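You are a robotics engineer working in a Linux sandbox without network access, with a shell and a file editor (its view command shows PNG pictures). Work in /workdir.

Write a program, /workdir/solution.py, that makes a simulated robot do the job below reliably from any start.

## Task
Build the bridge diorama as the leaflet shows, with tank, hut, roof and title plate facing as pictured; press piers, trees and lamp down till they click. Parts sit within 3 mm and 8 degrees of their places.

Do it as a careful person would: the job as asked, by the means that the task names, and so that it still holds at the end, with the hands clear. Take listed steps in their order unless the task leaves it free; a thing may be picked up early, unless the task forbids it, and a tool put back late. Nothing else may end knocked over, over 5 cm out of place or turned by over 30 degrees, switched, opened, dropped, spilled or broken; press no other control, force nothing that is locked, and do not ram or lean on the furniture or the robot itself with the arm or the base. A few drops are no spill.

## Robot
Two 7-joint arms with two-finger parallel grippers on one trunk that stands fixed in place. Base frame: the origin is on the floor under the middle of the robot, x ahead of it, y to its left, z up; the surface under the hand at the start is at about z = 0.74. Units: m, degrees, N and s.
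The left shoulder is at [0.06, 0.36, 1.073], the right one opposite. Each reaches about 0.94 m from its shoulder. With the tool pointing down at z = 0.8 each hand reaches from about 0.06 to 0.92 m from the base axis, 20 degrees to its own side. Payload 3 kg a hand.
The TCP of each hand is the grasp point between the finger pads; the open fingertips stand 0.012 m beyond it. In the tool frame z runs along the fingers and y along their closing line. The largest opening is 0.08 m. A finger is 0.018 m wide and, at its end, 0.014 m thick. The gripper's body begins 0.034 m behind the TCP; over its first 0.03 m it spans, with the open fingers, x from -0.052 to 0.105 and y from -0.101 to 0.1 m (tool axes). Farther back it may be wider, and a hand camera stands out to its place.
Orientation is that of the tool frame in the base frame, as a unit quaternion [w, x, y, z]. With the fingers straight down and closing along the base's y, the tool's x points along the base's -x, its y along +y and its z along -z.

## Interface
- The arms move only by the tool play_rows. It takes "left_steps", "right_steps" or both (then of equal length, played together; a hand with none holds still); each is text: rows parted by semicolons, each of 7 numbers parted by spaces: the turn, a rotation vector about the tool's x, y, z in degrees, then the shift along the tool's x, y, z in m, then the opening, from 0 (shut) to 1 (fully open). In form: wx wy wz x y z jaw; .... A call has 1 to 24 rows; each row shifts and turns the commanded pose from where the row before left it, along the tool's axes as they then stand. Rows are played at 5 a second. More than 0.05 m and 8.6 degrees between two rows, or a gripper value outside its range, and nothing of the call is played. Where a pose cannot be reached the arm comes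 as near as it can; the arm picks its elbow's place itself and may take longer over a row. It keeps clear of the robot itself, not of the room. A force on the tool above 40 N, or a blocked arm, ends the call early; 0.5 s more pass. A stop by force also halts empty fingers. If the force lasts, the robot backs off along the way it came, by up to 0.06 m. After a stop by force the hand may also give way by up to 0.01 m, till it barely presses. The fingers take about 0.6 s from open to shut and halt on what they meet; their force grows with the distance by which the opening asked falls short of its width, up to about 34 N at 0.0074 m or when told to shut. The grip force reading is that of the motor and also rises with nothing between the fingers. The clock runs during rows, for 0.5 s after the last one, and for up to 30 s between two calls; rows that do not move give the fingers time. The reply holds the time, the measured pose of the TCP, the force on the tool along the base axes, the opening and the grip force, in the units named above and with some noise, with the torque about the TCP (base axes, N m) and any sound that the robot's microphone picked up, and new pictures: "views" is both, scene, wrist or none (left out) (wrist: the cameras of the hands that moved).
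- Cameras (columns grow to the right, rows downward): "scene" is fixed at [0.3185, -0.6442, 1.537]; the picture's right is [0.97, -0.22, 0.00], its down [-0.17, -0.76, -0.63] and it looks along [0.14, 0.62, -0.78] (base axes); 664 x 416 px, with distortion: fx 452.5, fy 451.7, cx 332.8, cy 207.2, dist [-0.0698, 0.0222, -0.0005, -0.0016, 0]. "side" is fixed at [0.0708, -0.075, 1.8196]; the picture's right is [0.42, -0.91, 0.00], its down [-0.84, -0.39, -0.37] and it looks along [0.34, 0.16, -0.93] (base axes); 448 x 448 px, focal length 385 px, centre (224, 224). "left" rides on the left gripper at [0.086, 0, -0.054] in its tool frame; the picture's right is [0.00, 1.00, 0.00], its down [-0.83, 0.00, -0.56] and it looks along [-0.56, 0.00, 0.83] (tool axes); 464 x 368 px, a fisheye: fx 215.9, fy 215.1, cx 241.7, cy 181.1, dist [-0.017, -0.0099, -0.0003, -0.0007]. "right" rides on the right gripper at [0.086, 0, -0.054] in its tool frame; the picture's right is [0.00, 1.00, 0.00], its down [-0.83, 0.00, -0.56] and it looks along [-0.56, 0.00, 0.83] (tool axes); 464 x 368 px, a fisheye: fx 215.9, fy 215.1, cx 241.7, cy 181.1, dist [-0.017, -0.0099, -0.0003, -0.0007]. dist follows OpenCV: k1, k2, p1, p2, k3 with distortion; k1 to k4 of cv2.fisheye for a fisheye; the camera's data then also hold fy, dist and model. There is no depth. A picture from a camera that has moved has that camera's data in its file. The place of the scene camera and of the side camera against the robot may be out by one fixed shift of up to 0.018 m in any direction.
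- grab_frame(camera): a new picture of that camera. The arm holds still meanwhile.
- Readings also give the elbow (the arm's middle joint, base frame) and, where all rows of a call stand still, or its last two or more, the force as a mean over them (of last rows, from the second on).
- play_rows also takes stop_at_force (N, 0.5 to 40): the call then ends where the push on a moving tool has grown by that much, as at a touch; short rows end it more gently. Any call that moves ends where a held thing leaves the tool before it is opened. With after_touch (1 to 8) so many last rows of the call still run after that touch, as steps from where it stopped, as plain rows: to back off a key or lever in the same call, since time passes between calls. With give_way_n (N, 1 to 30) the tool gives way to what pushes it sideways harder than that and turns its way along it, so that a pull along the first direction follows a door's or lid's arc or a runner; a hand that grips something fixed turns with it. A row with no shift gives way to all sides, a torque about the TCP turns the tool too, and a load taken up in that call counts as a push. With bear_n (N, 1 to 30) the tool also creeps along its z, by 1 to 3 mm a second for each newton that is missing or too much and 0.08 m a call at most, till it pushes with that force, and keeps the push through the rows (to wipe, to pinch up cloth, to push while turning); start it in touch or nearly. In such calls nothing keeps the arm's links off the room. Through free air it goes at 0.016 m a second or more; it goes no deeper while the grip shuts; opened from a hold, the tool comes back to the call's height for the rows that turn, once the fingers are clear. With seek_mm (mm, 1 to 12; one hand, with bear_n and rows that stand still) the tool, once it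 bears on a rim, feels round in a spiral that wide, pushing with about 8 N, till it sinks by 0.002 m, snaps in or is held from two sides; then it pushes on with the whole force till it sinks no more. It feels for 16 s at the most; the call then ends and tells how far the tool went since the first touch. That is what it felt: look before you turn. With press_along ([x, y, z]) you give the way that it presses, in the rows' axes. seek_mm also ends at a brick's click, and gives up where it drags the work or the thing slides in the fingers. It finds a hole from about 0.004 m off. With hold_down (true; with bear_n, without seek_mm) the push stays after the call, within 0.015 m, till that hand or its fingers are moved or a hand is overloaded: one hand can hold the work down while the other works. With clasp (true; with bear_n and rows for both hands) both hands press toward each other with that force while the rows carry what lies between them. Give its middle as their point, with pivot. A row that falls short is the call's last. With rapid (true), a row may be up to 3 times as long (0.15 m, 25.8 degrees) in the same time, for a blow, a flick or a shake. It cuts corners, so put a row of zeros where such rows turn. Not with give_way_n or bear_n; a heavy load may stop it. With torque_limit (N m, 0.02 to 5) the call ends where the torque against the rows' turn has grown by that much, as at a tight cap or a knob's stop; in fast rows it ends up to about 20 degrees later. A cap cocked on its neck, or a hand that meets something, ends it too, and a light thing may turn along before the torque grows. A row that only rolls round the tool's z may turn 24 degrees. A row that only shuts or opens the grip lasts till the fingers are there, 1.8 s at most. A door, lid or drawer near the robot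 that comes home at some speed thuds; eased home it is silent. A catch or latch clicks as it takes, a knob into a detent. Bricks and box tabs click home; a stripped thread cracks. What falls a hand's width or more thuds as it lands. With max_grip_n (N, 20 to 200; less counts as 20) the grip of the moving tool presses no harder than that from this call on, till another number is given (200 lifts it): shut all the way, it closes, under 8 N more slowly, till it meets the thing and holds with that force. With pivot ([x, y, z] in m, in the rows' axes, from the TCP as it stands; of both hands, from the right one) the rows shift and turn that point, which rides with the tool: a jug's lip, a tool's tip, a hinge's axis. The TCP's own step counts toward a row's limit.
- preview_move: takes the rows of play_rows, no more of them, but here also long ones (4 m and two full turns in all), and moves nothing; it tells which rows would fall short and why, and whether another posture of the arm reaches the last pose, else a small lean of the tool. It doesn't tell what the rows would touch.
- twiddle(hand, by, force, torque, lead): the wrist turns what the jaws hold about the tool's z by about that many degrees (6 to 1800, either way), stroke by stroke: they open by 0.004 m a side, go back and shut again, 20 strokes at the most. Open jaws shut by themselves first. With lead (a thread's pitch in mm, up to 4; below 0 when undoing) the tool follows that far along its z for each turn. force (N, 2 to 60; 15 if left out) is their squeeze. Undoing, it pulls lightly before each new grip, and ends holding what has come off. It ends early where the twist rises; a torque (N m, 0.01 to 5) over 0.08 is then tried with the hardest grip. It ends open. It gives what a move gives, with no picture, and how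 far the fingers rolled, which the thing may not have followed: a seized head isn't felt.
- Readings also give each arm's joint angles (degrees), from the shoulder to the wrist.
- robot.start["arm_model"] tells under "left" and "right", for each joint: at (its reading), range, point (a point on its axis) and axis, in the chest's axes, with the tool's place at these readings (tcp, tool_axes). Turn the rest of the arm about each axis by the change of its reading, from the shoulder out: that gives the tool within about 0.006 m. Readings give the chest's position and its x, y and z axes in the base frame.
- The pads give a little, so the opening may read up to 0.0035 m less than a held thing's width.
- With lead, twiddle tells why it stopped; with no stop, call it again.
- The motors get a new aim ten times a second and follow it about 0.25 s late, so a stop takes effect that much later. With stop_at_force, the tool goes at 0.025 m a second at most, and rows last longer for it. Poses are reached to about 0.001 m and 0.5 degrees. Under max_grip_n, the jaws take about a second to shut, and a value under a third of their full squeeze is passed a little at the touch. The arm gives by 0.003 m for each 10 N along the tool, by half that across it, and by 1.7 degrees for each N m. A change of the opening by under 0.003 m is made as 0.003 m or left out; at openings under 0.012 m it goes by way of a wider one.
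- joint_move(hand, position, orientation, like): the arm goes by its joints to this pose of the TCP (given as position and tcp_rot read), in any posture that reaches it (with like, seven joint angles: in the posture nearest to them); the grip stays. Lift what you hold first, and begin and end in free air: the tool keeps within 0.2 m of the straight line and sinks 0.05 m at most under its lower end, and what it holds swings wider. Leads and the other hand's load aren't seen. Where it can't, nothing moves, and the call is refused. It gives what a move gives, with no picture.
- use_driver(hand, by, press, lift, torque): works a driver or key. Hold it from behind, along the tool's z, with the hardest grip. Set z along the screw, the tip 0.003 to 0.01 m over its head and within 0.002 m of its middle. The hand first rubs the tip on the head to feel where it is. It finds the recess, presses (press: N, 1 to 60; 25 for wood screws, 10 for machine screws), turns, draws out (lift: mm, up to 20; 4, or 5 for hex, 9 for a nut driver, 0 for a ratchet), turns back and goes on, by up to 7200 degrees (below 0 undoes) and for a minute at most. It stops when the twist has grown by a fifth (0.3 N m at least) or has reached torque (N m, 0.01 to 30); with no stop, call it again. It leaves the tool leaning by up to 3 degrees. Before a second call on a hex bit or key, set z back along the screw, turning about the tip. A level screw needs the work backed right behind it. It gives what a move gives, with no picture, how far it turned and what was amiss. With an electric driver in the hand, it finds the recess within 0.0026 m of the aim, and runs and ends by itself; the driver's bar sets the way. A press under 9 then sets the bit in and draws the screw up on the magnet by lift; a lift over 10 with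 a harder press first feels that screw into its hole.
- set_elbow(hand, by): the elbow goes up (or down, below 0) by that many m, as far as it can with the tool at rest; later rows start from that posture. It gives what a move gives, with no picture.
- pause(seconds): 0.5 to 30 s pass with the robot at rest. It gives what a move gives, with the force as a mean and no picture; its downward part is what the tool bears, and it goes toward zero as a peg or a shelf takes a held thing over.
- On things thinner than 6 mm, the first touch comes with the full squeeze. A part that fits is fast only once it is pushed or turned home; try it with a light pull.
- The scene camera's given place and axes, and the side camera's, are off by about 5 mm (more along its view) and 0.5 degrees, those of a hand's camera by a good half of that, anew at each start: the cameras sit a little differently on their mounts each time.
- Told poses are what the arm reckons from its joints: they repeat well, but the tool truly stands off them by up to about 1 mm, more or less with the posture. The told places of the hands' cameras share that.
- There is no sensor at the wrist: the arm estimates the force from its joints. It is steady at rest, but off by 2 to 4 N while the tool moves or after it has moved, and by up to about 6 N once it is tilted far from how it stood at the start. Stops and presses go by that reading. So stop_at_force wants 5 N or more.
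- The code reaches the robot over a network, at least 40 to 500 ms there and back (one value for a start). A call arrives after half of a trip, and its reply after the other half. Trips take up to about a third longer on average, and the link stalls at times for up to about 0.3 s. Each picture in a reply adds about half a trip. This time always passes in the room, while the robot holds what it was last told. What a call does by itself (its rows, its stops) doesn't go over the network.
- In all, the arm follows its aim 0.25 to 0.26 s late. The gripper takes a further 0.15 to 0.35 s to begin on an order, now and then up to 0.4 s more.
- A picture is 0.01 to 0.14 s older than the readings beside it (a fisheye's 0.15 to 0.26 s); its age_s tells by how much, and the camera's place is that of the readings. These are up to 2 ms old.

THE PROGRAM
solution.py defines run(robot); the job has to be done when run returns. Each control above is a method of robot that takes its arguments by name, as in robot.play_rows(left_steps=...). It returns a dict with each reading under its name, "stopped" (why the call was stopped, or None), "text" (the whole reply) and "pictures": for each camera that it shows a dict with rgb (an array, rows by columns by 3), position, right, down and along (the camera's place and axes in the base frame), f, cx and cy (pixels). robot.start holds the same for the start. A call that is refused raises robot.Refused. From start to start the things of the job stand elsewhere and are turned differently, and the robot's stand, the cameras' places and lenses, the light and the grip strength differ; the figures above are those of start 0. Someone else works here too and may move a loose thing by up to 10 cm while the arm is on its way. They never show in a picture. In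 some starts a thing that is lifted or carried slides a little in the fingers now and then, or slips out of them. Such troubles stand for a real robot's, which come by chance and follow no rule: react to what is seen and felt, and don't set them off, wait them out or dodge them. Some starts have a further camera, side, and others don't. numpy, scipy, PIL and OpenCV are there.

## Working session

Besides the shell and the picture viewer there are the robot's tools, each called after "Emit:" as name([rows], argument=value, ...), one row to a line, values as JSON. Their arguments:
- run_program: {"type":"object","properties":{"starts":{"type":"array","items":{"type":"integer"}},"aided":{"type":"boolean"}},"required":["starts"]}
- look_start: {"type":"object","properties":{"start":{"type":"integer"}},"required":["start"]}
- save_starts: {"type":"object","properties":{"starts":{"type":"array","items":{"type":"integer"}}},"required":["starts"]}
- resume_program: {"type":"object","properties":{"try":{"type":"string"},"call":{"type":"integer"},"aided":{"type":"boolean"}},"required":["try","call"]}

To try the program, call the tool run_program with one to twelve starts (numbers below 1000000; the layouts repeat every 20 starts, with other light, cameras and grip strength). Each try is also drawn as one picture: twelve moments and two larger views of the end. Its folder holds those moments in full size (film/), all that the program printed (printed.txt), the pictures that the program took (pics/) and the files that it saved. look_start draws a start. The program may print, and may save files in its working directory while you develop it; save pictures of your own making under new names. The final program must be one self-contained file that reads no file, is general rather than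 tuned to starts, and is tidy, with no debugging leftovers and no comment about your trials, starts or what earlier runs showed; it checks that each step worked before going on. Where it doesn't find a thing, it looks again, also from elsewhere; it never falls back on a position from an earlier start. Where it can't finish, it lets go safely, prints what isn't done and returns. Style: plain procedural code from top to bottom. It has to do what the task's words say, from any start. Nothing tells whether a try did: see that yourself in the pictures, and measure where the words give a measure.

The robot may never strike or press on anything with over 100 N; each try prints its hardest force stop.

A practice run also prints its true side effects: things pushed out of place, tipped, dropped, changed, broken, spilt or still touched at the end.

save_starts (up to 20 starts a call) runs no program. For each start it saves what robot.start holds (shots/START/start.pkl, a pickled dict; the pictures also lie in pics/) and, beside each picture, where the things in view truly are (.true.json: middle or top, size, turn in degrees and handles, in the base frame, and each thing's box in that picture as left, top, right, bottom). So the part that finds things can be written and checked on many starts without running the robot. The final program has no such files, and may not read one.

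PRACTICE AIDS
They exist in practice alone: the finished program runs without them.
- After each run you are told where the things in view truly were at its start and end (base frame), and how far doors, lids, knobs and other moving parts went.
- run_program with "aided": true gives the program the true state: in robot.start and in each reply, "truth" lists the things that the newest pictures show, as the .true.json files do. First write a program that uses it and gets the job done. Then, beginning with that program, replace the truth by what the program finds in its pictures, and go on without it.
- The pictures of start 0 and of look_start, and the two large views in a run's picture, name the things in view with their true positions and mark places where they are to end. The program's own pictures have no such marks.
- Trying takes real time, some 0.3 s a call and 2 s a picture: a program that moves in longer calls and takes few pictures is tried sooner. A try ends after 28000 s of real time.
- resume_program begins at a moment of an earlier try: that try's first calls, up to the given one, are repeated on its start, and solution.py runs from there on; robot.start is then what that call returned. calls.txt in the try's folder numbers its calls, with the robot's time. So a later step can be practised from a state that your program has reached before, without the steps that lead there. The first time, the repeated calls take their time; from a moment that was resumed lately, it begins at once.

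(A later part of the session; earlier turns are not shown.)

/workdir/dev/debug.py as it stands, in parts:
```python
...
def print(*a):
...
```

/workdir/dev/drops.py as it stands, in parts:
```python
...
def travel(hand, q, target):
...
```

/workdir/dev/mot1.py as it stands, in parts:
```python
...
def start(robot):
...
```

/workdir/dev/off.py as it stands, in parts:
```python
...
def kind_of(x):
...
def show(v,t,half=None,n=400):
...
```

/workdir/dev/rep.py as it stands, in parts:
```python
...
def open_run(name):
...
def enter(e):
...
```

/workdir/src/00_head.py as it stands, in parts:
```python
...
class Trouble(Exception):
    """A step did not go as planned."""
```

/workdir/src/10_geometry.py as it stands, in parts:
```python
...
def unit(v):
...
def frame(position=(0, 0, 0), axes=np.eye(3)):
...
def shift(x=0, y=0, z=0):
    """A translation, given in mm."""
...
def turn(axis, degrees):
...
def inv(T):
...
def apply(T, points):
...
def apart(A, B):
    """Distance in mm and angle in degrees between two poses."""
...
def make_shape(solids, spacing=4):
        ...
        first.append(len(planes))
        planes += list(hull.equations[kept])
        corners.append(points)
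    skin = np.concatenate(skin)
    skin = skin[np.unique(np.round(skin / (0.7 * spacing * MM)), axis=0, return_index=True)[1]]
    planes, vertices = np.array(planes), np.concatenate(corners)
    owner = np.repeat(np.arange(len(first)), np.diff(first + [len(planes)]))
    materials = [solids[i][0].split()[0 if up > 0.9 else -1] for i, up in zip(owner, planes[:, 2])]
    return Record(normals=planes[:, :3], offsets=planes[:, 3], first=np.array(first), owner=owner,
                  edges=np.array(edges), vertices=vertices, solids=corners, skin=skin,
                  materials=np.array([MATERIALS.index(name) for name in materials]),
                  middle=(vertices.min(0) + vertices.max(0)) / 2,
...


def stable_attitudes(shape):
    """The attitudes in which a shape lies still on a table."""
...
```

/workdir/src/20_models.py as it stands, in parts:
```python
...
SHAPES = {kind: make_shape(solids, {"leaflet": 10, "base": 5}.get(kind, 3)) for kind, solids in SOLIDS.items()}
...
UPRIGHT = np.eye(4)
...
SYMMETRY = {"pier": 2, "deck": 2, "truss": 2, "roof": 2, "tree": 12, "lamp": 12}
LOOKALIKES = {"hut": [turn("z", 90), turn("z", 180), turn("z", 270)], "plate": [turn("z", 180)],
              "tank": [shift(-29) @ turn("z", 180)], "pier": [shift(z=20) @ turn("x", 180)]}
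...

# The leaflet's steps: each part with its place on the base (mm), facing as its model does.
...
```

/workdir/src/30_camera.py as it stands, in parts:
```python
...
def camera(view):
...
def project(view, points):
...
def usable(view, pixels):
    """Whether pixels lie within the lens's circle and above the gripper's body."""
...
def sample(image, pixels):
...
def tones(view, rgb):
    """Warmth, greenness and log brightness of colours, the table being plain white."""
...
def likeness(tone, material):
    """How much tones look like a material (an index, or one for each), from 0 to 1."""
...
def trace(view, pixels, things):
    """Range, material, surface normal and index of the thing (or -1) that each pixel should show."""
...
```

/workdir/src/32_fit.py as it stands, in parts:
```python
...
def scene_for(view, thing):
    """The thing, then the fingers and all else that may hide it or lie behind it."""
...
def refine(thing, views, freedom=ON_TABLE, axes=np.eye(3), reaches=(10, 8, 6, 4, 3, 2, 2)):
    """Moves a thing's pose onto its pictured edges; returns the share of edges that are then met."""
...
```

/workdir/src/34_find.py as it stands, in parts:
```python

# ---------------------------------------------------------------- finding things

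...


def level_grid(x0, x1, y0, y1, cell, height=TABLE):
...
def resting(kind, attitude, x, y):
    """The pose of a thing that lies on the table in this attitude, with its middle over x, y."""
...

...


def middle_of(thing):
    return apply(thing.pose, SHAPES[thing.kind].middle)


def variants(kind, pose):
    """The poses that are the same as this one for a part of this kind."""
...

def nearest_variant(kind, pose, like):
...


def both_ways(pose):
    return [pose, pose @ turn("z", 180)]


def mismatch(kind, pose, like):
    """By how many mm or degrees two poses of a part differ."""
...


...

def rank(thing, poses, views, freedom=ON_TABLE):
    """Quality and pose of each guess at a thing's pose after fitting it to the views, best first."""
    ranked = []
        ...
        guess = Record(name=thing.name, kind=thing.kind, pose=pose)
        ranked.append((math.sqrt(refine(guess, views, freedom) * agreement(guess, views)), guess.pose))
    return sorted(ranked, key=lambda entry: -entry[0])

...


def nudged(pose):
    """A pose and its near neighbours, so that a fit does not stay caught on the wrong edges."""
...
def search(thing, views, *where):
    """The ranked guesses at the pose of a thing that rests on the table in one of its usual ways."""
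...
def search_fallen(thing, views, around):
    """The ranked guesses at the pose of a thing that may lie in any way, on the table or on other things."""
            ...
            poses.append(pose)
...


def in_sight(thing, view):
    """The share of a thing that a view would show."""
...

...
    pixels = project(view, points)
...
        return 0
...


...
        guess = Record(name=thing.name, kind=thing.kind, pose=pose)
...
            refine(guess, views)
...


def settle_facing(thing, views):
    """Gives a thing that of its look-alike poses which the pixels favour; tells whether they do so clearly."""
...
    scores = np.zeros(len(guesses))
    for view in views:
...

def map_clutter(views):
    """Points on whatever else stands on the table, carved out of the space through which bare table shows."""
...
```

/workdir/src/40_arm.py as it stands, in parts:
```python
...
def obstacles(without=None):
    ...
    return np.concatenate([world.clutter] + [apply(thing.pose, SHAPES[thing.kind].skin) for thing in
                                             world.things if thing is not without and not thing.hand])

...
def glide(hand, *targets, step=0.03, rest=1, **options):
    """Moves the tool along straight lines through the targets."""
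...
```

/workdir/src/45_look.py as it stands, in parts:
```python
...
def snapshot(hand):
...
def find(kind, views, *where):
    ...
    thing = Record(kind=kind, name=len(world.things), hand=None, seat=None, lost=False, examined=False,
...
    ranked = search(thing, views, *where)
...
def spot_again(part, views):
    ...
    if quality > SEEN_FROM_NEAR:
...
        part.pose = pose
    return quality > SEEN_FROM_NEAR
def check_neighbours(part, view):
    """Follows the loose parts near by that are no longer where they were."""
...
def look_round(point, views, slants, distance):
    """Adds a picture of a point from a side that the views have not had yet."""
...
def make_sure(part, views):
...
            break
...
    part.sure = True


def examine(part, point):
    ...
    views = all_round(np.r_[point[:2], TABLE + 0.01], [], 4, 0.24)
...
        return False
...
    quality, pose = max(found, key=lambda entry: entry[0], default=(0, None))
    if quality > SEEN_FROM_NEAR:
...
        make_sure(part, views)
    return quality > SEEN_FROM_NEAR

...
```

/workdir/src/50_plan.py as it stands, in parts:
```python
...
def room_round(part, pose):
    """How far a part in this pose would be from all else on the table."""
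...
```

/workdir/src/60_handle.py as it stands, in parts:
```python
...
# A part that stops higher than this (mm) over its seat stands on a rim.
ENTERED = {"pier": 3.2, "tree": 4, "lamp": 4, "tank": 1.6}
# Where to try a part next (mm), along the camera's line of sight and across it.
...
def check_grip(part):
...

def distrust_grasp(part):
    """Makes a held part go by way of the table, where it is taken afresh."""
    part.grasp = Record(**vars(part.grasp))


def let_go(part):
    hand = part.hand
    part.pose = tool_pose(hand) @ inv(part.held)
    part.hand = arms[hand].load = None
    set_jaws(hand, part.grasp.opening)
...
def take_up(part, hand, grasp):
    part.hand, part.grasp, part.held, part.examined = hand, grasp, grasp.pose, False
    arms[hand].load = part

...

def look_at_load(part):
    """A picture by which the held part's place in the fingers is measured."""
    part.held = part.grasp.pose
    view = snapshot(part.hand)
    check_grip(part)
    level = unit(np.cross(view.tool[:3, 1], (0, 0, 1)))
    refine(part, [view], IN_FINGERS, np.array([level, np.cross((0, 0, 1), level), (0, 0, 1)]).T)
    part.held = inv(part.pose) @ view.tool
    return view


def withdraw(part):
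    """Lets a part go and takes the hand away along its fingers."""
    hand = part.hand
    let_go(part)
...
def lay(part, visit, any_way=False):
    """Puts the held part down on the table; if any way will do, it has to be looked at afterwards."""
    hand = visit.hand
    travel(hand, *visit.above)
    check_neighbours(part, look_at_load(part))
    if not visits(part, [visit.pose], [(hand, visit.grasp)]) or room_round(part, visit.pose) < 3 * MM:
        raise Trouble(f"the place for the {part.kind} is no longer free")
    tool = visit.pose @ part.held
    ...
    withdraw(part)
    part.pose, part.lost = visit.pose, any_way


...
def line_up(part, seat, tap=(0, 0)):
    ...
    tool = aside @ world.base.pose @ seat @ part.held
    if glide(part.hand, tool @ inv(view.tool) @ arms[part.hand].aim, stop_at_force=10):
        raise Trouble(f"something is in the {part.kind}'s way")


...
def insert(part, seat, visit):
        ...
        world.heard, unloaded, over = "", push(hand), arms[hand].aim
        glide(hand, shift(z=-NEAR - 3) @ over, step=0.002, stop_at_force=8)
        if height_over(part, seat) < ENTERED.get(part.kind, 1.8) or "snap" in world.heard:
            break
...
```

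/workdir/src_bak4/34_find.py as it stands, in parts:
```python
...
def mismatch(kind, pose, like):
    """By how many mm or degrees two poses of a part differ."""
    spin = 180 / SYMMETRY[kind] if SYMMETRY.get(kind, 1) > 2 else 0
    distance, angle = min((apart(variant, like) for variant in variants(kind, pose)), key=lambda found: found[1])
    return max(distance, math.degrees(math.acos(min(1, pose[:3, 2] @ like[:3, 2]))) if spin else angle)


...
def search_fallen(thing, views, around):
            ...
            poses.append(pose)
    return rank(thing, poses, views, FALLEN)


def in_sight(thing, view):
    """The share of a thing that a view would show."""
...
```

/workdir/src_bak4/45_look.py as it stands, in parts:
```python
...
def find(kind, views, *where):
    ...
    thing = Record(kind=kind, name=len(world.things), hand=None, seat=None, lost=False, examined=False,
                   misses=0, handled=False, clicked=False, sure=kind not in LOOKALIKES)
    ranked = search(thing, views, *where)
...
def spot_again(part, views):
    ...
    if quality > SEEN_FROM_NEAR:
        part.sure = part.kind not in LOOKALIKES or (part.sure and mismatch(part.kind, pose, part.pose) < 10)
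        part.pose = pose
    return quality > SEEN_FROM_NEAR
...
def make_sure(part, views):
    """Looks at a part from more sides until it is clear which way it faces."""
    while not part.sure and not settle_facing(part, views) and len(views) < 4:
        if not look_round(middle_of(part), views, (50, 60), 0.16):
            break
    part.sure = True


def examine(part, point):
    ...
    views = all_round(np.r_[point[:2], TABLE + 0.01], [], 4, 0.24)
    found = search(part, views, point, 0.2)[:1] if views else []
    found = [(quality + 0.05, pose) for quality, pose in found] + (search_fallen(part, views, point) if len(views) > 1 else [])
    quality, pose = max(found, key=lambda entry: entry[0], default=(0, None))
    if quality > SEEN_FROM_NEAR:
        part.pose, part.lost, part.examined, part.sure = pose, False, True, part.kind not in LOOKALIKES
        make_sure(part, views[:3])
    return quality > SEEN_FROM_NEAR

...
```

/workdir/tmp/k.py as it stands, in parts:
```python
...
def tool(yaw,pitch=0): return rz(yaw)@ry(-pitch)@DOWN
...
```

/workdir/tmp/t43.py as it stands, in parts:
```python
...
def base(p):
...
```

View /workdir/tmp/a.png

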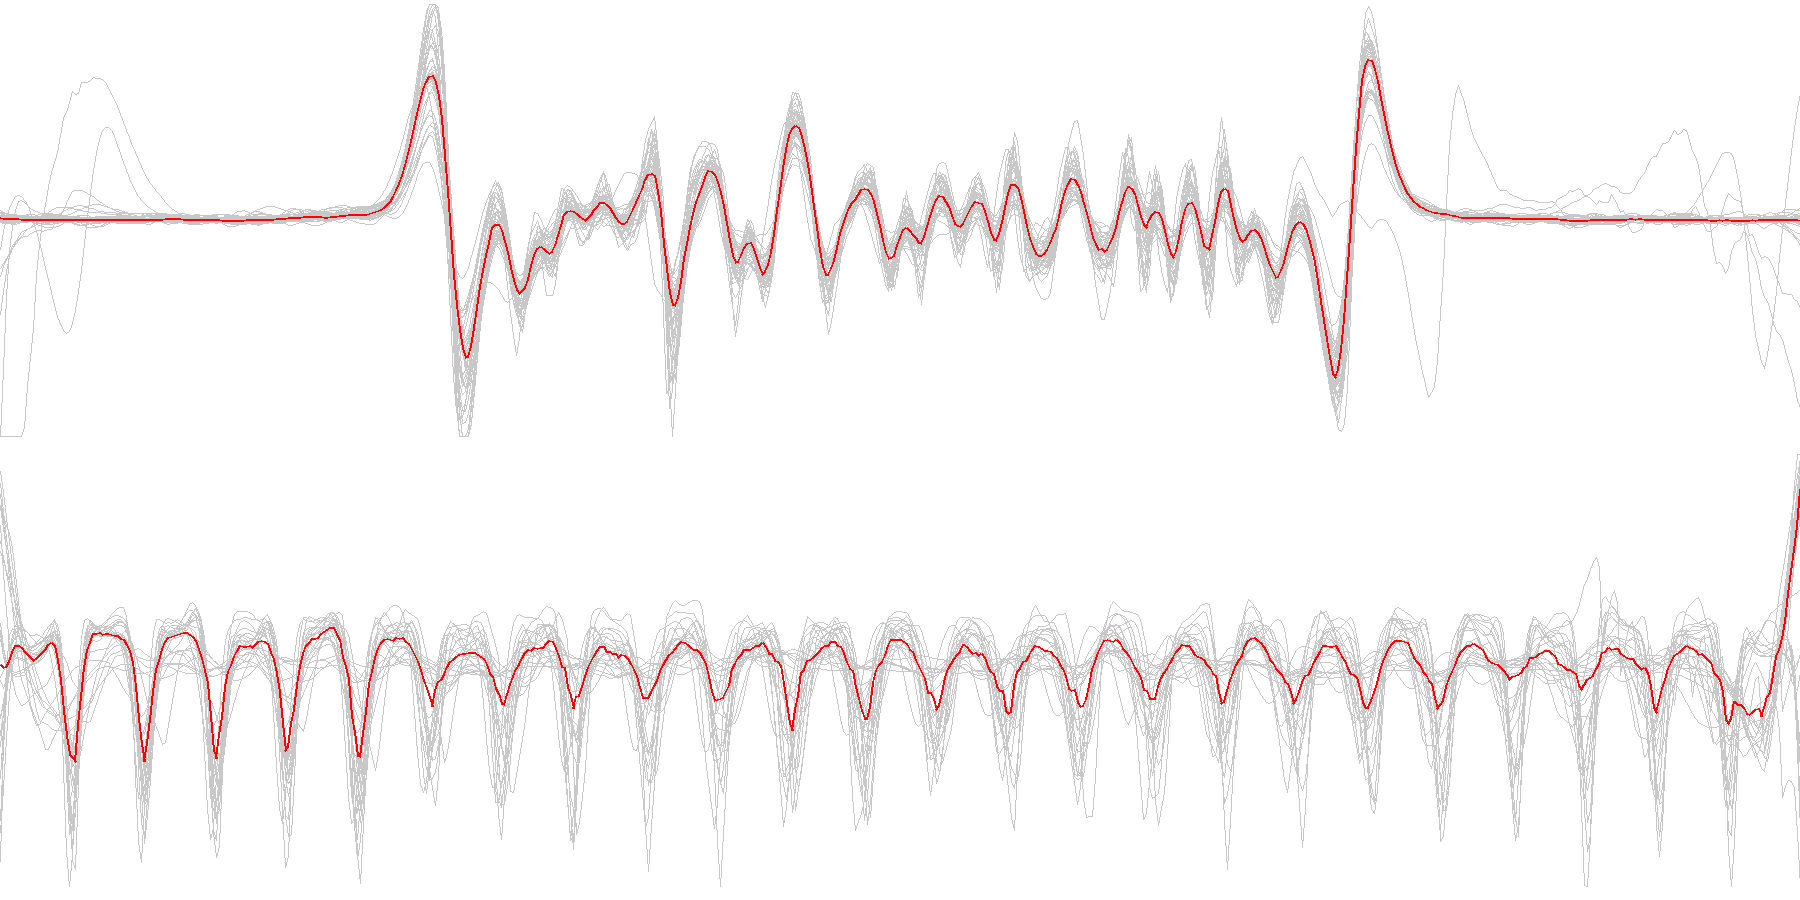

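```bash
cd /workdir && rm -rf src_bak4 && cp -r src src_bak4 && python3 - <<'E'
import re
def sub(f,a,b,n=1):
    s=open(f).read(); assert s.count(a)>=1,(f,a); open(f,'w').write(s.replace(a,b) if n==0 else s.replace(a,b,n))
sub('src/10_geometry.py','''    return Record(normals=planes[:, :3], offsets=planes[:, 3], first=np.array(first), owner=owner,
''','''    return Record(normals=planes[:, :3], offsets=planes[:, 3], first=np.array(first), owner=owner,
''')
sub('src/20_models.py','''              "tank": [shift(-29) @ turn("z", 180)], "pier": [shift(z=20) @ turn("x", 180)]}
''','''              "tank": [shift(-29) @ turn("z", 180)], "pier": [shift(z=20) @ turn("x", 180)]}
# Further turns about its middle that leave a part nearly the same, and may have happened if it fell.
TUMBLES = {"hut": [turn("x", 90), turn("x", 180), turn("x", 270), turn("y", 90), turn("y", 270)],
           "plate": [turn("x", angle) for angle in range(45, 360, 45)],
           "pier": [turn("y", 90)], "deck": [turn("x", 180)]}
# Plank joints and lettering: the edges (y, z) of the band that bears them and the strokes' places along x.
MARKS = {"deck": ((-18, 8), (18, 8), range(-63, 64, 6)),
         "plate": ((-5.6, 9.6), (-3.4, 15.1),
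                   (-31.7, -29.2, -19, -18.5, -13.7, -11.5, -6.2, -1, 1.7, 8, 11.5, 16.7, 22.7, 25.7, 31.2))}
''')
sub('src/34_find.py','''def middle_of(thing):''','''def settled(kind, pose):
    """The pose in which a part would lie still on the table, let down from this one."""
    up = max((pose[:3, :3] @ rest[2, :3] for rest in stable_attitudes(SHAPES[kind])), key=lambda axis: axis[2])
    righting = Rotation.align_vectors((0, 0, 1), up)[0].as_matrix()
    return resting(kind, frame(axes=righting @ pose[:3, :3]), *apply(pose, SHAPES[kind].middle)[:2])


def middle_of(thing):''')
sub('src/34_find.py','''def both_ways(pose):''','''def nearest_variant(kind, pose, like):
    """The pose that is the same as this one for a part of this kind and most like another."""
    change, count = inv(pose) @ like, SYMMETRY.get(kind, 1)
    angle = math.degrees(math.atan2(change[1, 0] - change[0, 1], change[0, 0] + change[1, 1]))
    return pose @ turn("z", angle if count > 2 else round(angle * count / 360) * 360 / count)


def both_ways(pose):''')
sub('src/34_find.py','''    spin = 180 / SYMMETRY[kind] if SYMMETRY.get(kind, 1) > 2 else 0
    distance, angle = min((apart(variant, like) for variant in variants(kind, pose)), key=lambda found: found[1])
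    return max(distance, math.degrees(math.acos(min(1, pose[:3, 2] @ like[:3, 2]))) if spin else angle)
''','''    return max(apart(nearest_variant(kind, pose, like), like))
''')
sub('src/60_handle.py','''def nearest_variant(kind, pose, like):
    return min(variants(kind, pose), key=lambda variant: apart(variant, like)[1])


''','')
sub('src/34_find.py','''def nudged(pose):''','''def rank_fallen(thing, poses, views):
    """Like rank, for a part that may lie in any way; to lie flat on the table is the likeliest."""
    ranked = rank(thing, poses, views, FALLEN)
    flat = rank(thing, [settled(thing.kind, pose) for _, pose in ranked[:5]], views)
    return sorted(ranked + [(quality + FLAT_BONUS, pose) for quality, pose in flat], key=lambda entry: -entry[0])


def nudged(pose):''')
sub('src/34_find.py','return rank(thing, poses, views, FALLEN)\n\n\ndef in_sight','return rank_fallen(thing, poses, views)\n\n\ndef in_sight')
sub('src/34_find.py','''# ---------------------------------------------------------------- finding things
''','''# ---------------------------------------------------------------- finding things

FLAT_BONUS = 0.05

''')
s=open('src/34_find.py').read()
a=s.index('def settle_facing'); b=s.index('def map_clutter')
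s=s[:a]+'''def marks_shown(thing, view):
    """How much a view speaks for or against a thing's strokes being where its pose puts them."""
    *edges, strokes = MARKS[thing.kind]
    along = np.arange(min(strokes) - 1, max(strokes) + 1, 0.5)
    points = apply(thing.pose, np.array([[(x, *across) for x in along] for across in np.linspace(*edges, 7)]) * MM)
    pixels = project(view, points)
    reach, _, normal, _ = trace(view, pixels[3], scene_for(view, thing))
    toward_eye = camera(view)[:3, 3] - points[3]
    seen = (usable(view, pixels[3]) & (reach > np.linalg.norm(toward_eye, axis=1) - 0.5 * MM)
            & ((normal * unit(toward_eye)).sum(1) > 0.35))
    if seen.mean() < 0.5:
        return 0
    darkness = -np.log(sample(view.rgb, pixels).sum(2) + 5).mean(0)
    pattern = np.exp(-(along[:, None] - strokes) ** 2).sum(1)
    darkness, pattern = (unit(seen * (ndimage.gaussian_filter1d(line, 1.5) - ndimage.gaussian_filter1d(line, 5)) + 1e-9)
                         for line in (darkness, pattern))
    return (max(np.roll(pattern, step) @ darkness for step in range(-4, 5)) - 0.45) * seen.mean()


def lookalikes(thing, views):
    """A thing in each of the poses that could be taken for its present one, fitted to the views."""
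    shape, guesses = SHAPES[thing.kind], []
    changes = [UPRIGHT] + LOOKALIKES.get(thing.kind, [])
    for tumble, change in product([UPRIGHT] + TUMBLES.get(thing.kind, []) * thing.tumbled, changes):
        pose = thing.pose @ frame(shape.middle) @ tumble @ frame(-shape.middle) @ change
        guess = Record(name=thing.name, kind=thing.kind, pose=pose)
        if thing.tumbled:
            guess.pose = rank_fallen(thing, [pose], views)[0][1]
        elif len(changes) == 2:
            lowest, low = (apply(T, shape.vertices)[:, 2].min() for T in (thing.pose, pose))
            guess.pose = frame((0, 0, lowest - low)) @ pose
            refine(guess, views)
        guesses.append(guess)
    return guesses


def settle_facing(thing, views):
    """Gives a thing that of its look-alike poses which the pixels favour; tells whether they do so clearly."""
    guesses = lookalikes(thing, views)
    scores = np.zeros(len(guesses))
    for view in views:
        corners = np.concatenate([project(view, apply(guess.pose, SHAPES[thing.kind].vertices)) for guess in guesses])
        (left, top), (right, bottom) = corners.min(0), corners.max(0)
        pixels = np.mgrid[left:right:1.5, top:bottom:1.5].reshape(2, -1).T
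        tone = tones(view, sample(view.rgb, pixels[None])[0])
        scores += [likeness(tone, trace(view, pixels, scene_for(view, guess))[1]) @ usable(view, pixels)
                   + (300 * marks_shown(guess, view) if thing.kind in MARKS else 0) for guess in guesses]
    thing.pose = guesses[scores.argmax()].pose
    return all(mismatch(thing.kind, guess.pose, thing.pose) < 20
               for guess, score in zip(guesses, scores) if score > scores.max() - 35)


'''+s[b:]
open('src/34_find.py','w').write(s)
sub('src/45_look.py','''misses=0, handled=False, clicked=False, sure=kind not in LOOKALIKES)''','''misses=0, handled=False, clicked=False, tumbled=False, sure=False)''')
sub('src/45_look.py','''        part.sure = part.kind not in LOOKALIKES or (part.sure and mismatch(part.kind, pose, part.pose) < 10)
''','''        part.sure = part.sure and mismatch(part.kind, pose, part.pose) < 10
''')
sub('src/45_look.py','''    """Looks at a part from more sides until it is clear which way it faces."""
    while not part.sure and not settle_facing(part, views) and len(views) < 4:
        if not look_round(middle_of(part), views, (50, 60), 0.16):
            break
    part.sure = True
''','''    """Adds views of a part from more sides until it is clear which way it faces."""
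    near = views[:1]
    while not part.sure and not settle_facing(part, views) and len(near) < 4:
        if not look_round(middle_of(part), near, (50, 60), 0.16):
            break
        views.append(near[-1])
    part.sure = True
''')
sub('src/45_look.py','''    found = search(part, views, point, 0.2)[:1] if views else []
    found = [(quality + 0.05, pose) for quality, pose in found] + (search_fallen(part, views, point) if len(views) > 1 else [])
''','''    if len(views) < 2:
        return False
    found = [(quality + FLAT_BONUS, pose) for quality, pose in search(part, views, point, 0.2)[:1]]
    found += search_fallen(part, views, point)
''')
sub('src/45_look.py','''        part.pose, part.lost, part.examined, part.sure = pose, False, True, part.kind not in LOOKALIKES
        make_sure(part, views[:3])
''','''        part.pose, part.lost, part.examined = pose, False, True
        part.sure, part.tumbled = False, part.kind in TUMBLES
        make_sure(part, views)
''')
E
sed -i 's/^    world.things=\[Record(\*\*copy.deepcopy(t)) for t in e\[.things.\]\]/    world.things=[Record(**{"tumbled":False,**copy.deepcopy(t)}) for t in e["things"]]/' dev/rep.py; grep -n "tumbled" dev/rep.py
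cat > tmp/t70.py <<'E'
exec(open('/workdir/dev/rep.py').read())
R={'plate':[],'deck':[]}
for f in sorted(glob.glob('runs/01[678]*/dbg.pkl'))[::2]:
    L=open_run(f.split('/')[1])
    for i,e in enumerate(L):
      for kind in R:
        ts=[t for t in e['things'] if t['kind']==kind]
        if not ts or ts[0]['hand'] or ts[0]['lost']: continue
        cs=[x for x in e['truth'] if kind_of(x)==kind]
        if not cs or np.linalg.norm(np.array(e['pic']['position'])-cs[0]['centre'])>.27 or (i%4 and 'look_at_load' in e['stack']): continue
        v=enter(e); t=[t for t in world.things if t.kind==kind][0]; x=cs[0]
        if 1<x['tilt']<179 or np.linalg.norm(middle_of(t)-x['centre'])>.003 or t.pose[2,2]<.99 or (kind=='plate' and x['tilt']>1): continue
        d=np.linalg.norm(middle_of(t)-camera(v)[:3,3])
        m=marks_shown(t,v); w=[marks_shown(Record(name=t.name,kind=kind,pose=t.pose@frame(SHAPES[kind].middle)@T@frame(-SHAPES[kind].middle)@c),v) for T in [UPRIGHT]+TUMBLES[kind] for c in [UPRIGHT]+LOOKALIKES.get(kind,[])][1:]
        R[kind].append((x['tilt'],d,m,max(w)))
for k in R:
    A=np.array(R[k])
    for tilt in (0,180):
      for lo,hi in ((0,.15),(.15,.2),(.2,.3)):
        S=A[(abs(A[:,0]-tilt)<2)&(A[:,1]>=lo)&(A[:,1]<hi)]
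        if (S[:,2]!=0).any(): print(k,tilt,lo,len(S),(S[:,2]!=0).sum(),'right',np.percentile(S[S[:,2]!=0,2],[0,5,25,50,75,95,100]),'wrong max',np.percentile(S[:,3],[50,75,95,100]))
E
export OMP_NUM_THREADS=1 OPENBLAS_NUM_THREADS=1; time python3 tmp/t70.py
```

```text
11:    world.things=[Record(**{"tumbled":False,**copy.deepcopy(t)}) for t in e["things"]]
plate 0 0 13 3 right [0.03 0.04 0.09 0.14 0.18 0.2  0.21] wrong max [0.   0.   0.06 0.14]
plate 0 0.15 136 57 right [-0.33 -0.16  0.16  0.25  0.29  0.35  0.37] wrong max [0.   0.03 0.18 0.29]
plate 0 0.2 320 121 right [-0.33 -0.21 -0.05  0.05  0.16  0.25  0.29] wrong max [0.   0.   0.08 0.25]
deck 0 0 45 4 right [0.17 0.19 0.23 0.26 0.29 0.35 0.36] wrong max [0. 0. 0. 0.]
deck 0 0.15 245 52 right [0.04 0.16 0.22 0.35 0.47 0.51 0.52] wrong max [0. 0. 0. 0.]
deck 0 0.2 371 17 right [0.13 0.19 0.31 0.36 0.41 0.47 0.48] wrong max [0. 0. 0. 0.]
deck 180 0 48 2 right [-0.31 -0.31 -0.3  -0.29 -0.28 -0.27 -0.26] wrong max [0. 0. 0. 0.]
deck 180 0.15 16 9 right [-0.35 -0.32 -0.27 -0.22 -0.19 -0.16 -0.15] wrong max [0. 0. 0. 0.]
deck 180 0.2 70 50 right [-0.42 -0.38 -0.3  -0.23 -0.17 -0.09 -0.02] wrong max [0. 0. 0. 0.]
real	0m49.409s
user	0m47.008s
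sys	0m0.691s
```

```bash
cd /workdir && cat > tmp/t71.py <<'E'
# replay examine calls: t71.py half kinds
exec(open('/workdir/dev/rep.py').read())
import re
kinds=sys.argv[2].split(','); out=[]
for f in sorted(glob.glob('runs/01[678]*/dbg.pkl')+glob.glob('runs/02*/dbg.pkl'))[int(sys.argv[1])::2]:
    run=f.split('/')[1]; ex=[]
    for l in open(f.replace('dbg.pkl','log.txt')):
        m=re.match(r'\[(\d+) \S+ p(\d+)\]   examined (\w+) (\w+) cpu \S+ at \[\s*(\S+)\s+([-\d.]+)\s*\] (.*)',l)
        if m and m[3] in kinds: ex.append((int(m[2]),m[3],m[4],np.array([float(m[5]),float(m[6]),740])*MM,m[7]))
    if not ex: continue
    L=open_run(run); last=0; seen=[]
    for n,kind,ok,at,old in ex:
        i=n
        while i>last and ('examine' in L[i-1]['stack'] or 'make_sure' in L[i-1]['stack']): i-=1
        last=n; idx=list(range(i,n))
        if len(idx)<2: continue
        vs=[enter(L[j]) for j in idx]; enter(L[idx[0]])
        part=[t for t in world.things if t.kind==kind and t.lost and t.handled]
        if not part: continue
        part=part[0]; xs=[x for j in idx for x in L[j]['truth'] if kind_of(x)==kind and np.linalg.norm((np.array(x['centre'])-at)[:2])<.2]
        if not xs: continue
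        if seen.count(tuple(xs[0]['centre']))>1: continue
        seen.append(tuple(xs[0]['centre']))
        first=[v for v in vs if 'make_sure' not in v.e['stack']]; t0=time.process_time()
        found=[(q+FLAT_BONUS,p) for q,p in search(part,first,at,.2)[:1]]+search_fallen(part,first,at)
        q,pose=max(found,key=lambda e:e[0],default=(0,None))
        if q<SEEN_FROM_NEAR: print(run,n,kind,'NOT SEEN %.2f'%q,'old',ok); continue
        part.pose=pose; part.tumbled=kind in TUMBLES; tl=lambda:math.degrees(math.acos(np.clip(part.pose[2,2],-1,1))); t1=tl()
        clear=settle_facing(part,first); t2=tl(); c2=None
        if not clear and len(vs)>len(first): c2=settle_facing(part,vs)
        x=min(xs,key=lambda x:np.linalg.norm(np.array(x['centre'])-middle_of(part)))
        print(run,n,kind,'q %.2f'%q,'tilt %.0f > %.0f %s > %.0f %s true %d'%(t1,t2,clear,tl(),c2,x['tilt']),(middle_of(part)-x['centre'])/MM,'z',x['centre'][2],'cpu %.0f'%(time.process_time()-t0),'BAD' if abs(tl()-x['tilt'])>8 else '','| old',old[-16:],flush=True)
E
export OMP_NUM_THREADS=1 OPENBLAS_NUM_THREADS=1; time (python3 tmp/t71.py 0 plate,hut,deck > tmp/o0 2>&1 & python3 tmp/t71.py 1 plate,hut,deck > tmp/o1 2>&1; wait); cat tmp/o0 tmp/o1 | sort -k3,3 -s
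```

```text
017_start34 88 deck q 0.50 tilt 1 > 1 False > 1 None true 0 [0.87 0.18 0.51] z 0.78 cpu 5  | old  -0.0 tilt 1.2/0
018_start20 49 deck q 0.75 tilt 168 > 12 True > 12 None true 12 [-0.6   0.47 -0.56] z 0.786 cpu 8  | old ]  tilt 167.9/12
018_start28 52 deck q 0.74 tilt 180 > 0 True > 0 None true 0 [-0.26  0.2   0.3 ] z 0.745 cpu 6  | old  -0.4 tilt 0.0/0
018_start32 45 deck q 0.71 tilt 180 > 0 True > 0 None true 0 [-0.4  -0.52  0.3 ] z 0.745 cpu 7  | old w 0.4 tilt 0.0/0
018_start36 49 deck q 0.63 tilt 159 > 21 True > 21 None true 21 [ 0.09 -0.37 -0.49] z 0.773 cpu 8  | old 0.2 tilt 21.1/21
020_start40 37 deck q 0.75 tilt 180 > 0 True > 0 None true 0 [-0.82  0.16  0.3 ] z 0.745 cpu 6  | old  -0.6 tilt 0.0/0
017_start38 82 deck q 0.44 tilt 158 > 159 True > 159 None true 0 [-0.38  0.84 -5.05] z 0.78 cpu 6 BAD | old 6]  tilt 177.3/0
018_start25 53 deck q 0.56 tilt 3 > 3 True > 3 None true 3 [ 0.02  0.01 -0.43] z 0.75 cpu 7  | old w 0.1 tilt 3.2/3
018_start25 57 deck q 0.60 tilt 174 > 3 True > 3 None true 3 [ 0.06 -0.25 -0.84] z 0.75 cpu 7  | old 6]  tilt 174.2/3
018_start30 41 deck q 0.73 tilt 178 > 2 True > 2 None true 2 [-0.18 -0.57 -0.33] z 0.787 cpu 7  | old 1]  tilt 178.5/2
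018_start33 57 deck q 0.67 tilt 0 > 0 True > 0 None true 0 [-0.14  0.33 -0.21] z 0.787 cpu 10  | old w 0.0 tilt 0.2/0
018_start39 44 deck q 0.67 tilt 180 > 1 True > 1 None true 0 [-0.57  0.23 -0.04] z 0.787 cpu 9  | old 6]  tilt 179.7/0
018_start20 321 hut q 0.75 tilt 0 > 90 False > 0 True true 0 [ 0.1   0.19 -0.  ] z 0.757 cpu 32  | old  -0.4 tilt 0.0/0
018_start28 117 hut q 0.77 tilt 90 > 90 True > 90 None true 90 [ 0.5  -0.12  0.05] z 0.758 cpu 26  | old 6]  tilt 90.5/90
018_start28 123 hut q 0.76 tilt 90 > 90 False > 90 None true 90 [-0.14  0.1   0.05] z 0.758 cpu 24  | old 4]  tilt 89.8/90
018_start28 128 hut q 0.74 tilt 90 > 90 False > 90 None true 90 [-0.26 -0.25  0.05] z 0.758 cpu 24  | old 3]  tilt 89.6/90
018_start28 134 hut q 0.78 tilt 90 > 90 False > 90 None true 90 [ 0.12 -0.32  0.05] z 0.758 cpu 19  | old 1]  tilt 90.0/90
018_start36 129 hut q 0.66 tilt 90 > 90 True > 90 None true 90 [-0.49 -0.57  0.1 ] z 0.758 cpu 17  | old 7]  tilt 89.3/90
018_start30 348 hut q 0.49 tilt 91 > 0 True > 0 None true 0 [-0.34 -0.21  0.11] z 0.802 cpu 26  | old .2]  tilt 90.2/0
018_start30 381 hut q 0.69 tilt 90 > 90 True > 90 None true 90 [ 0.04 -1.04  0.05] z 0.758 cpu 15  | old 1]  tilt 89.7/90
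018_start33 247 hut NOT SEEN 0.34 old False
018_start33 263 hut q 0.52 tilt 90 > 90 True > 90 None true 90 [-0.21 -0.    0.1 ] z 0.758 cpu 15  | old 7]  tilt 95.0/90
016_start14 78 plate q 0.72 tilt 0 > 0 True > 0 None true 0 [-0.66  0.06  0.35] z 0.749 cpu 7  | old  -0.5 tilt 0.0/0
016_start14 84 plate q 0.72 tilt 90 > 123 False > 90 False true 90 [-0.35 -0.16 -0.  ] z 0.747 cpu 9  | old 6]  tilt 89.8/90
016_start18 224 plate q 0.69 tilt 88 > 90 True > 90 None true 90 [ 0.83  0.   -0.  ] z 0.747 cpu 7  | old 2]  tilt 87.6/90
018_start20 304 plate q 0.71 tilt 111 > 111 True > 111 None true 111 [-1.05 -0.27  0.29] z 0.745 cpu 5  | old   tilt 105.6/111
018_start28 103 plate q 0.68 tilt 180 > 180 True > 180 None true 180 [ 0.15  0.11 -0.65] z 0.75 cpu 10  | old   tilt 178.8/180
018_start32 90 plate q 0.50 tilt 161 > 89 False > 89 None true 90 [ 0.27  0.51 -0.7 ] z 0.757 cpu 11  | old ]  tilt 161.2/90
018_start32 96 plate q 0.50 tilt 150 > 102 False > 87 True true 89 [ 0.2   0.1  -0.11] z 0.757 cpu 17  | old ]  tilt 150.5/89
018_start32 101 plate q 0.56 tilt 89 > 87 True > 87 None true 90 [-0.32  1.57 -0.4 ] z 0.757 cpu 10  | old 4]  tilt 87.7/90
018_start36 114 plate q 0.55 tilt 113 > 110 False > 110 None true 111 [-0.42 -0.52  0.2 ] z 0.753 cpu 10  | old   tilt 112.5/111
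016_start17 60 plate q 0.67 tilt 111 > 111 True > 111 None true 111 [0.07 0.25 0.29] z 0.745 cpu 7  | old   tilt 106.7/111
017_start24 60 plate q 0.61 tilt 124 > 91 True > 91 None true 90 [0.   0.38 0.46] z 0.789 cpu 8  | old 4]  tilt 90.3/90
018_start30 322 plate q 0.71 tilt 0 > 0 False > 0 None true 0 [-0.63 -0.96  0.35] z 0.749 cpu 10  | old  -0.1 tilt 0.0/0
018_start30 330 plate q 0.68 tilt 8 > 60 False > 60 None true 0 [ 1.14 -0.36 -1.05] z 0.763 cpu 9 BAD | old w 0.1 tilt 7.9/0
018_start33 106 plate q 0.58 tilt 156 > 123 True > 123 None true 90 [-0.16  0.23 -2.99] z 0.766 cpu 10 BAD | old ]  tilt 155.7/90
018_start33 110 plate q 0.47 tilt 17 > 124 True > 124 None true 90 [ 0.52  3.51 -1.02] z 0.766 cpu 11 BAD | old 9.8 tilt 10.0/90
018_start39 307 plate q 0.75 tilt 90 > 90 True > 90 None true 90 [-0.16  0.26  0.  ] z 0.747 cpu 10  | old ]  tilt 121.3/90
018_start39 312 plate q 0.75 tilt 90 > 90 True > 90 None true 90 [-0.19  0.31  0.  ] z 0.747 cpu 9  | old ]  tilt 160.9/90
018_start39 318 plate q 0.75 tilt 90 > 90 True > 90 None true 90 [-0.19 -0.11  0.  ] z 0.747 cpu 8  | old 2]  tilt 90.2/90
real	4m40.316s
user	7m35.682s
sys	0m13.321s
```

```bash
cd /workdir && cat > tmp/ed.py <<'E'
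def sub(f,a,b,n=1):
    import glob
    f=glob.glob(f'/workdir/src/{f}*')[0] if '/' not in f else f
    s=open(f).read(); assert s.count(a)>=1,(f,a); open(f,'w').write(s.replace(a,b) if n==0 else s.replace(a,b,n))
def redef(f,name,text):
    import glob,re
    f=glob.glob(f'/workdir/src/{f}*')[0]; s=open(f).read(); a=s.index(f'def {name}(')
    m=re.search(r'\n\n\n(?=\S)',s[a:]); b=a+m.start()+1 if m else len(s)
    open(f,'w').write(s[:a]+text.lstrip('\n')+s[b:] if text else s[:a]+s[b+2:])
E
python3 - <<'E'
exec(open('/workdir/tmp/ed.py').read())
redef('34','settled','''
def settled(kind, pose):
    """The pose in which a part would lie still on a level surface, righted from this one."""
    shape = SHAPES[kind]
    up = max((pose[:3, :3] @ rest[2, :3] for rest in stable_attitudes(shape)), key=lambda axis: axis[2])
    righting = Rotation.align_vectors((0, 0, 1), up)[0].as_matrix()
    x, y, z = apply(pose, shape.middle)
    flat = resting(kind, frame(axes=righting @ pose[:3, :3]), x, y)
    return min((shift(z=level) @ flat for level in LEVELS), key=lambda lying: abs(apply(lying, shape.middle)[2] - z))
''')
redef('34','rank_fallen','''
def rank_fallen(thing, poses, views):
    """Like rank, for a part that may lie in any way; to lie flat is likelier, and to lean on nothing is not."""
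    loose = rank(thing, poses, views, FALLEN)
    flat = rank(thing, [settled(thing.kind, pose) for _, pose in loose[:5]], views)
    ranked = [(quality + FLAT_BONUS, pose) for quality, pose in flat]
    ranked += [(quality - 2 * FLAT_BONUS * (room_round(thing, pose) > 8 * MM), pose) for quality, pose in loose]
    return sorted(ranked, key=lambda entry: -entry[0])
''')
sub('34','FLAT_BONUS = 0.05\n','''FLAT_BONUS = 0.05
# Heights (mm) of what a part can lie flat on: the table, the water, the rims in it, the banks.
LEVELS = (0, 12.7, 18.7, 42)
''')
sub('34','''        guess = Record(name=thing.name, kind=thing.kind, pose=pose)
        if thing.tumbled:
            guess.pose = rank_fallen(thing, [pose], views)[0][1]
''','''        guess = Record(name=thing.name, kind=thing.kind, pose=pose, quality=0)
        if thing.tumbled:
            guess.quality, guess.pose = rank_fallen(thing, [pose], views)[0]
''')
sub('34','''    scores = np.zeros(len(guesses))
''','''    scores = np.array([1000.0 * guess.quality for guess in guesses])
''')
sub('40','if thing is not without and not thing.hand])','if thing.name != getattr(without, "name", None) and not thing.hand])')
E
export OMP_NUM_THREADS=1 OPENBLAS_NUM_THREADS=1; time (python3 tmp/t71.py 0 plate,hut > tmp/o0 2>&1 & python3 tmp/t71.py 1 plate,hut > tmp/o1 2>&1; wait); cat tmp/o0 tmp/o1 | sort -k3,3 -s
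```

```text
018_start20 321 hut q 0.75 tilt 0 > 0 False > 0 True true 0 [ 0.1   0.19 -0.  ] z 0.757 cpu 34  | old  -0.4 tilt 0.0/0
018_start28 117 hut q 0.77 tilt 90 > 90 True > 90 None true 90 [ 0.5  -0.12  0.05] z 0.758 cpu 26  | old 6]  tilt 90.5/90
018_start28 123 hut q 0.76 tilt 90 > 90 True > 90 None true 90 [-0.14  0.1   0.05] z 0.758 cpu 26  | old 4]  tilt 89.8/90
018_start28 128 hut q 0.74 tilt 90 > 90 True > 90 None true 90 [-0.26 -0.25  0.05] z 0.758 cpu 24  | old 3]  tilt 89.6/90
018_start28 134 hut q 0.78 tilt 90 > 90 True > 90 None true 90 [ 0.12 -0.32  0.05] z 0.758 cpu 20  | old 1]  tilt 90.0/90
018_start36 129 hut q 0.66 tilt 90 > 90 True > 90 None true 90 [-0.49 -0.57  0.1 ] z 0.758 cpu 17  | old 7]  tilt 89.3/90
018_start30 348 hut q 0.50 tilt 90 > 0 True > 0 None true 0 [-0.34 -0.21  0.11] z 0.802 cpu 30  | old .2]  tilt 90.2/0
018_start30 381 hut q 0.69 tilt 90 > 90 True > 90 None true 90 [ 0.04 -1.04  0.05] z 0.758 cpu 16  | old 1]  tilt 89.7/90
018_start33 247 hut NOT SEEN 0.34 old False
018_start33 263 hut q 0.52 tilt 90 > 90 True > 90 None true 90 [-0.21 -0.    0.1 ] z 0.758 cpu 17  | old 7]  tilt 95.0/90
016_start14 78 plate q 0.72 tilt 0 > 0 True > 0 None true 0 [-0.66  0.06  0.35] z 0.749 cpu 8  | old  -0.5 tilt 0.0/0
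016_start14 84 plate q 0.72 tilt 90 > 90 True > 90 None true 90 [-0.33 -0.07 -0.  ] z 0.747 cpu 7  | old 6]  tilt 89.8/90
016_start18 224 plate q 0.68 tilt 90 > 90 True > 90 None true 90 [ 0.83 -0.   -0.  ] z 0.747 cpu 8  | old 2]  tilt 87.6/90
018_start20 304 plate q 0.71 tilt 111 > 111 True > 111 None true 111 [-1.09 -0.26  0.29] z 0.745 cpu 6  | old   tilt 105.6/111
018_start28 103 plate q 0.68 tilt 180 > 180 True > 180 None true 180 [ 0.15  0.11 -0.65] z 0.75 cpu 11  | old   tilt 178.8/180
018_start32 90 plate q 0.50 tilt 161 > 89 True > 89 None true 90 [ 0.27  0.51 -0.7 ] z 0.757 cpu 11  | old ]  tilt 161.2/90
018_start32 96 plate q 0.50 tilt 150 > 152 False > 87 True true 89 [ 0.23  0.02 -0.07] z 0.757 cpu 18  | old ]  tilt 150.5/89
018_start32 101 plate q 0.56 tilt 89 > 87 True > 87 None true 90 [-0.32  1.57 -0.4 ] z 0.757 cpu 10  | old 4]  tilt 87.7/90
018_start36 114 plate q 0.55 tilt 113 > 113 True > 113 None true 111 [-0.29 -0.6   0.63] z 0.753 cpu 10  | old   tilt 112.5/111
016_start17 60 plate q 0.67 tilt 111 > 111 True > 111 None true 111 [0.07 0.25 0.29] z 0.745 cpu 8  | old   tilt 106.7/111
017_start24 60 plate q 0.61 tilt 124 > 90 True > 90 None true 90 [-0.06  0.42  0.  ] z 0.789 cpu 10  | old 4]  tilt 90.3/90
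018_start30 322 plate q 0.71 tilt 0 > 0 True > 0 None true 0 [-0.62 -0.96  0.35] z 0.749 cpu 10  | old  -0.1 tilt 0.0/0
018_start30 330 plate q 0.68 tilt 8 > 0 True > 0 None true 0 [-1.09 -0.39 -0.95] z 0.763 cpu 11  | old w 0.1 tilt 7.9/0
018_start33 106 plate q 0.59 tilt 0 > 90 True > 90 None true 90 [-0.29  0.4  -0.3 ] z 0.766 cpu 11  | old ]  tilt 155.7/90
018_start33 110 plate q 0.54 tilt 90 > 90 True > 90 None true 90 [-0.2   0.27 -0.3 ] z 0.766 cpu 12  | old 9.8 tilt 10.0/90
018_start39 307 plate q 0.75 tilt 90 > 90 True > 90 None true 90 [-0.16  0.26  0.  ] z 0.747 cpu 10  | old ]  tilt 121.3/90
018_start39 312 plate q 0.75 tilt 90 > 90 True > 90 None true 90 [-0.19  0.31  0.  ] z 0.747 cpu 10  | old ]  tilt 160.9/90
018_start39 318 plate q 0.75 tilt 90 > 90 True > 90 None true 90 [-0.19 -0.11  0.  ] z 0.747 cpu 9  | old 2]  tilt 90.2/90
real	4m4.736s
user	6m34.245s
sys	0m10.516s
```

```bash
cd /workdir && python3 - <<'E'
exec(open('/workdir/tmp/ed.py').read())
sub('34','def rank(thing, poses, views, freedom=ON_TABLE):','def rank(thing, poses, views, *freedom):')
sub('34','refine(guess, views, freedom) * agreement','refine(guess, views, *freedom) * agreement')
redef('60','look_at_load','''
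def look_at_load(part):
    """A picture by which the held part's place in the fingers is measured; it may have slid far down."""
    part.held = part.grasp.pose
    view = snapshot(part.hand)
    check_grip(part)
    level = unit(np.cross(view.tool[:3, 1], (0, 0, 1)))
    axes = np.array([level, np.cross((0, 0, 1), level), (0, 0, 1)]).T
    quality, pose = rank(part, [part.pose], [view], IN_FINGERS, axes)[0]
    slid_quality, slid = rank(part, [shift(z=-depth) @ part.pose for depth in (5, 9, 13)], [view], IN_FINGERS, axes)[0]
    part.pose = slid if slid_quality > quality + 0.07 else pose
    part.held = inv(part.pose) @ view.tool
    return view
''')
redef('60','distrust_grasp','''
def distrust_grasp(part):
    """Makes a held part go by way of the table, where it is looked at and taken afresh."""
    part.grasp, part.askew = Record(**vars(part.grasp)), True


def has_turned(part):
    return abs(gap(part.hand) - part.span) > 2.5
''')
sub('60','''    part.hand, part.grasp, part.held, part.examined = hand, grasp, grasp.pose, False
''','''    part.hand, part.grasp, part.held, part.span = hand, grasp, grasp.pose, gap(hand)
    part.examined = part.askew = False
''')
sub('60','''    hand = visit.hand
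    travel(hand, *visit.above)
    check_neighbours(part, look_at_load(part))
''','''    hand = visit.hand
    travel(hand, *visit.above)
    check_neighbours(part, look_at_load(part))
    any_way = any_way or part.askew or has_turned(part)
''')
sub('60','''    part.pose, part.lost = visit.pose, any_way
''','''    part.pose, part.lost, part.sure = visit.pose, any_way, not part.tumbled
''')
sub('60','''    if glide(part.hand, tool @ inv(view.tool) @ arms[part.hand].aim, stop_at_force=10):
        raise Trouble(f"something is in the {part.kind}'s way")
''','''    if has_turned(part) or glide(part.hand, tool @ inv(view.tool) @ arms[part.hand].aim, stop_at_force=10):
        distrust_grasp(part)
        raise Trouble(f"the {part.kind} is askew in the fingers, or something is in its way")
''')
sub('60','[:21]','[:15]')
sub('60','shift(z=-NEAR - 3) @ over','shift(z=-NEAR - 5) @ over')
sub('60','''ENTERED = {"pier": 3.2, "tree": 4, "lamp": 4, "tank": 1.6}''','''ENTERED = {"pier": 3.2, "tree": 4, "lamp": 4, "tank": 1.9}''')
sub('60','ENTERED.get(part.kind, 1.8)','ENTERED.get(part.kind, 2.2)')
E
cat > tmp/t72.py <<'E'
# no-plan cases
exec(open('/workdir/dev/rep.py').read())
import re
ims=[]
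for run in ('018_start25','018_start30','018_start36','018_start39','018_start20','018_start33'):
    L=open_run(run); done=set()
    for l in open(f'runs/{run}/log.txt'):
        m=re.match(r'\[(\d+) \S+ p(\d+)\] PLAN (\w+) cpu \S+ None',l)
        if m and m[3] not in done:
            done.add(m[3]); n=int(m[2]); e=L[n]; enter(e); t=[t for t in world.things if t.kind==m[3] and t.handled and t.seat is None][0]
            print(run,n,m[3],apply(inv(world.base.pose),middle_of(t))/MM)
            th=world.things
            for j in (n-1,n-2,n-3):
                v=enter(L[j]); world.things=th; ims.append(show(v,t,0.12,300))
ims+=[ims[0]*0]*(-len(ims)%6)
cv2.imwrite('tmp/a.png',np.vstack([np.hstack(ims[i:i+6]) for i in range(0,len(ims),6)]))
E
python3 tmp/t72.py
```

```text
018_start25 53 deck [-200.79  -12.73    9.53]
018_start30 276 truss [-97.9   58.15  45.32]
018_start36 69 truss [-38.24  86.59  29.44]
018_start36 396 tree [10.6  49.56 26.53]
018_start39 307 plate [ -19.62 -142.04    4.03]
018_start39 530 truss [-0.98 48.71 33.88]
018_start20 349 tree [313.34 144.3   14.15]
018_start33 106 plate [  1.83 -62.03  22.28]
```

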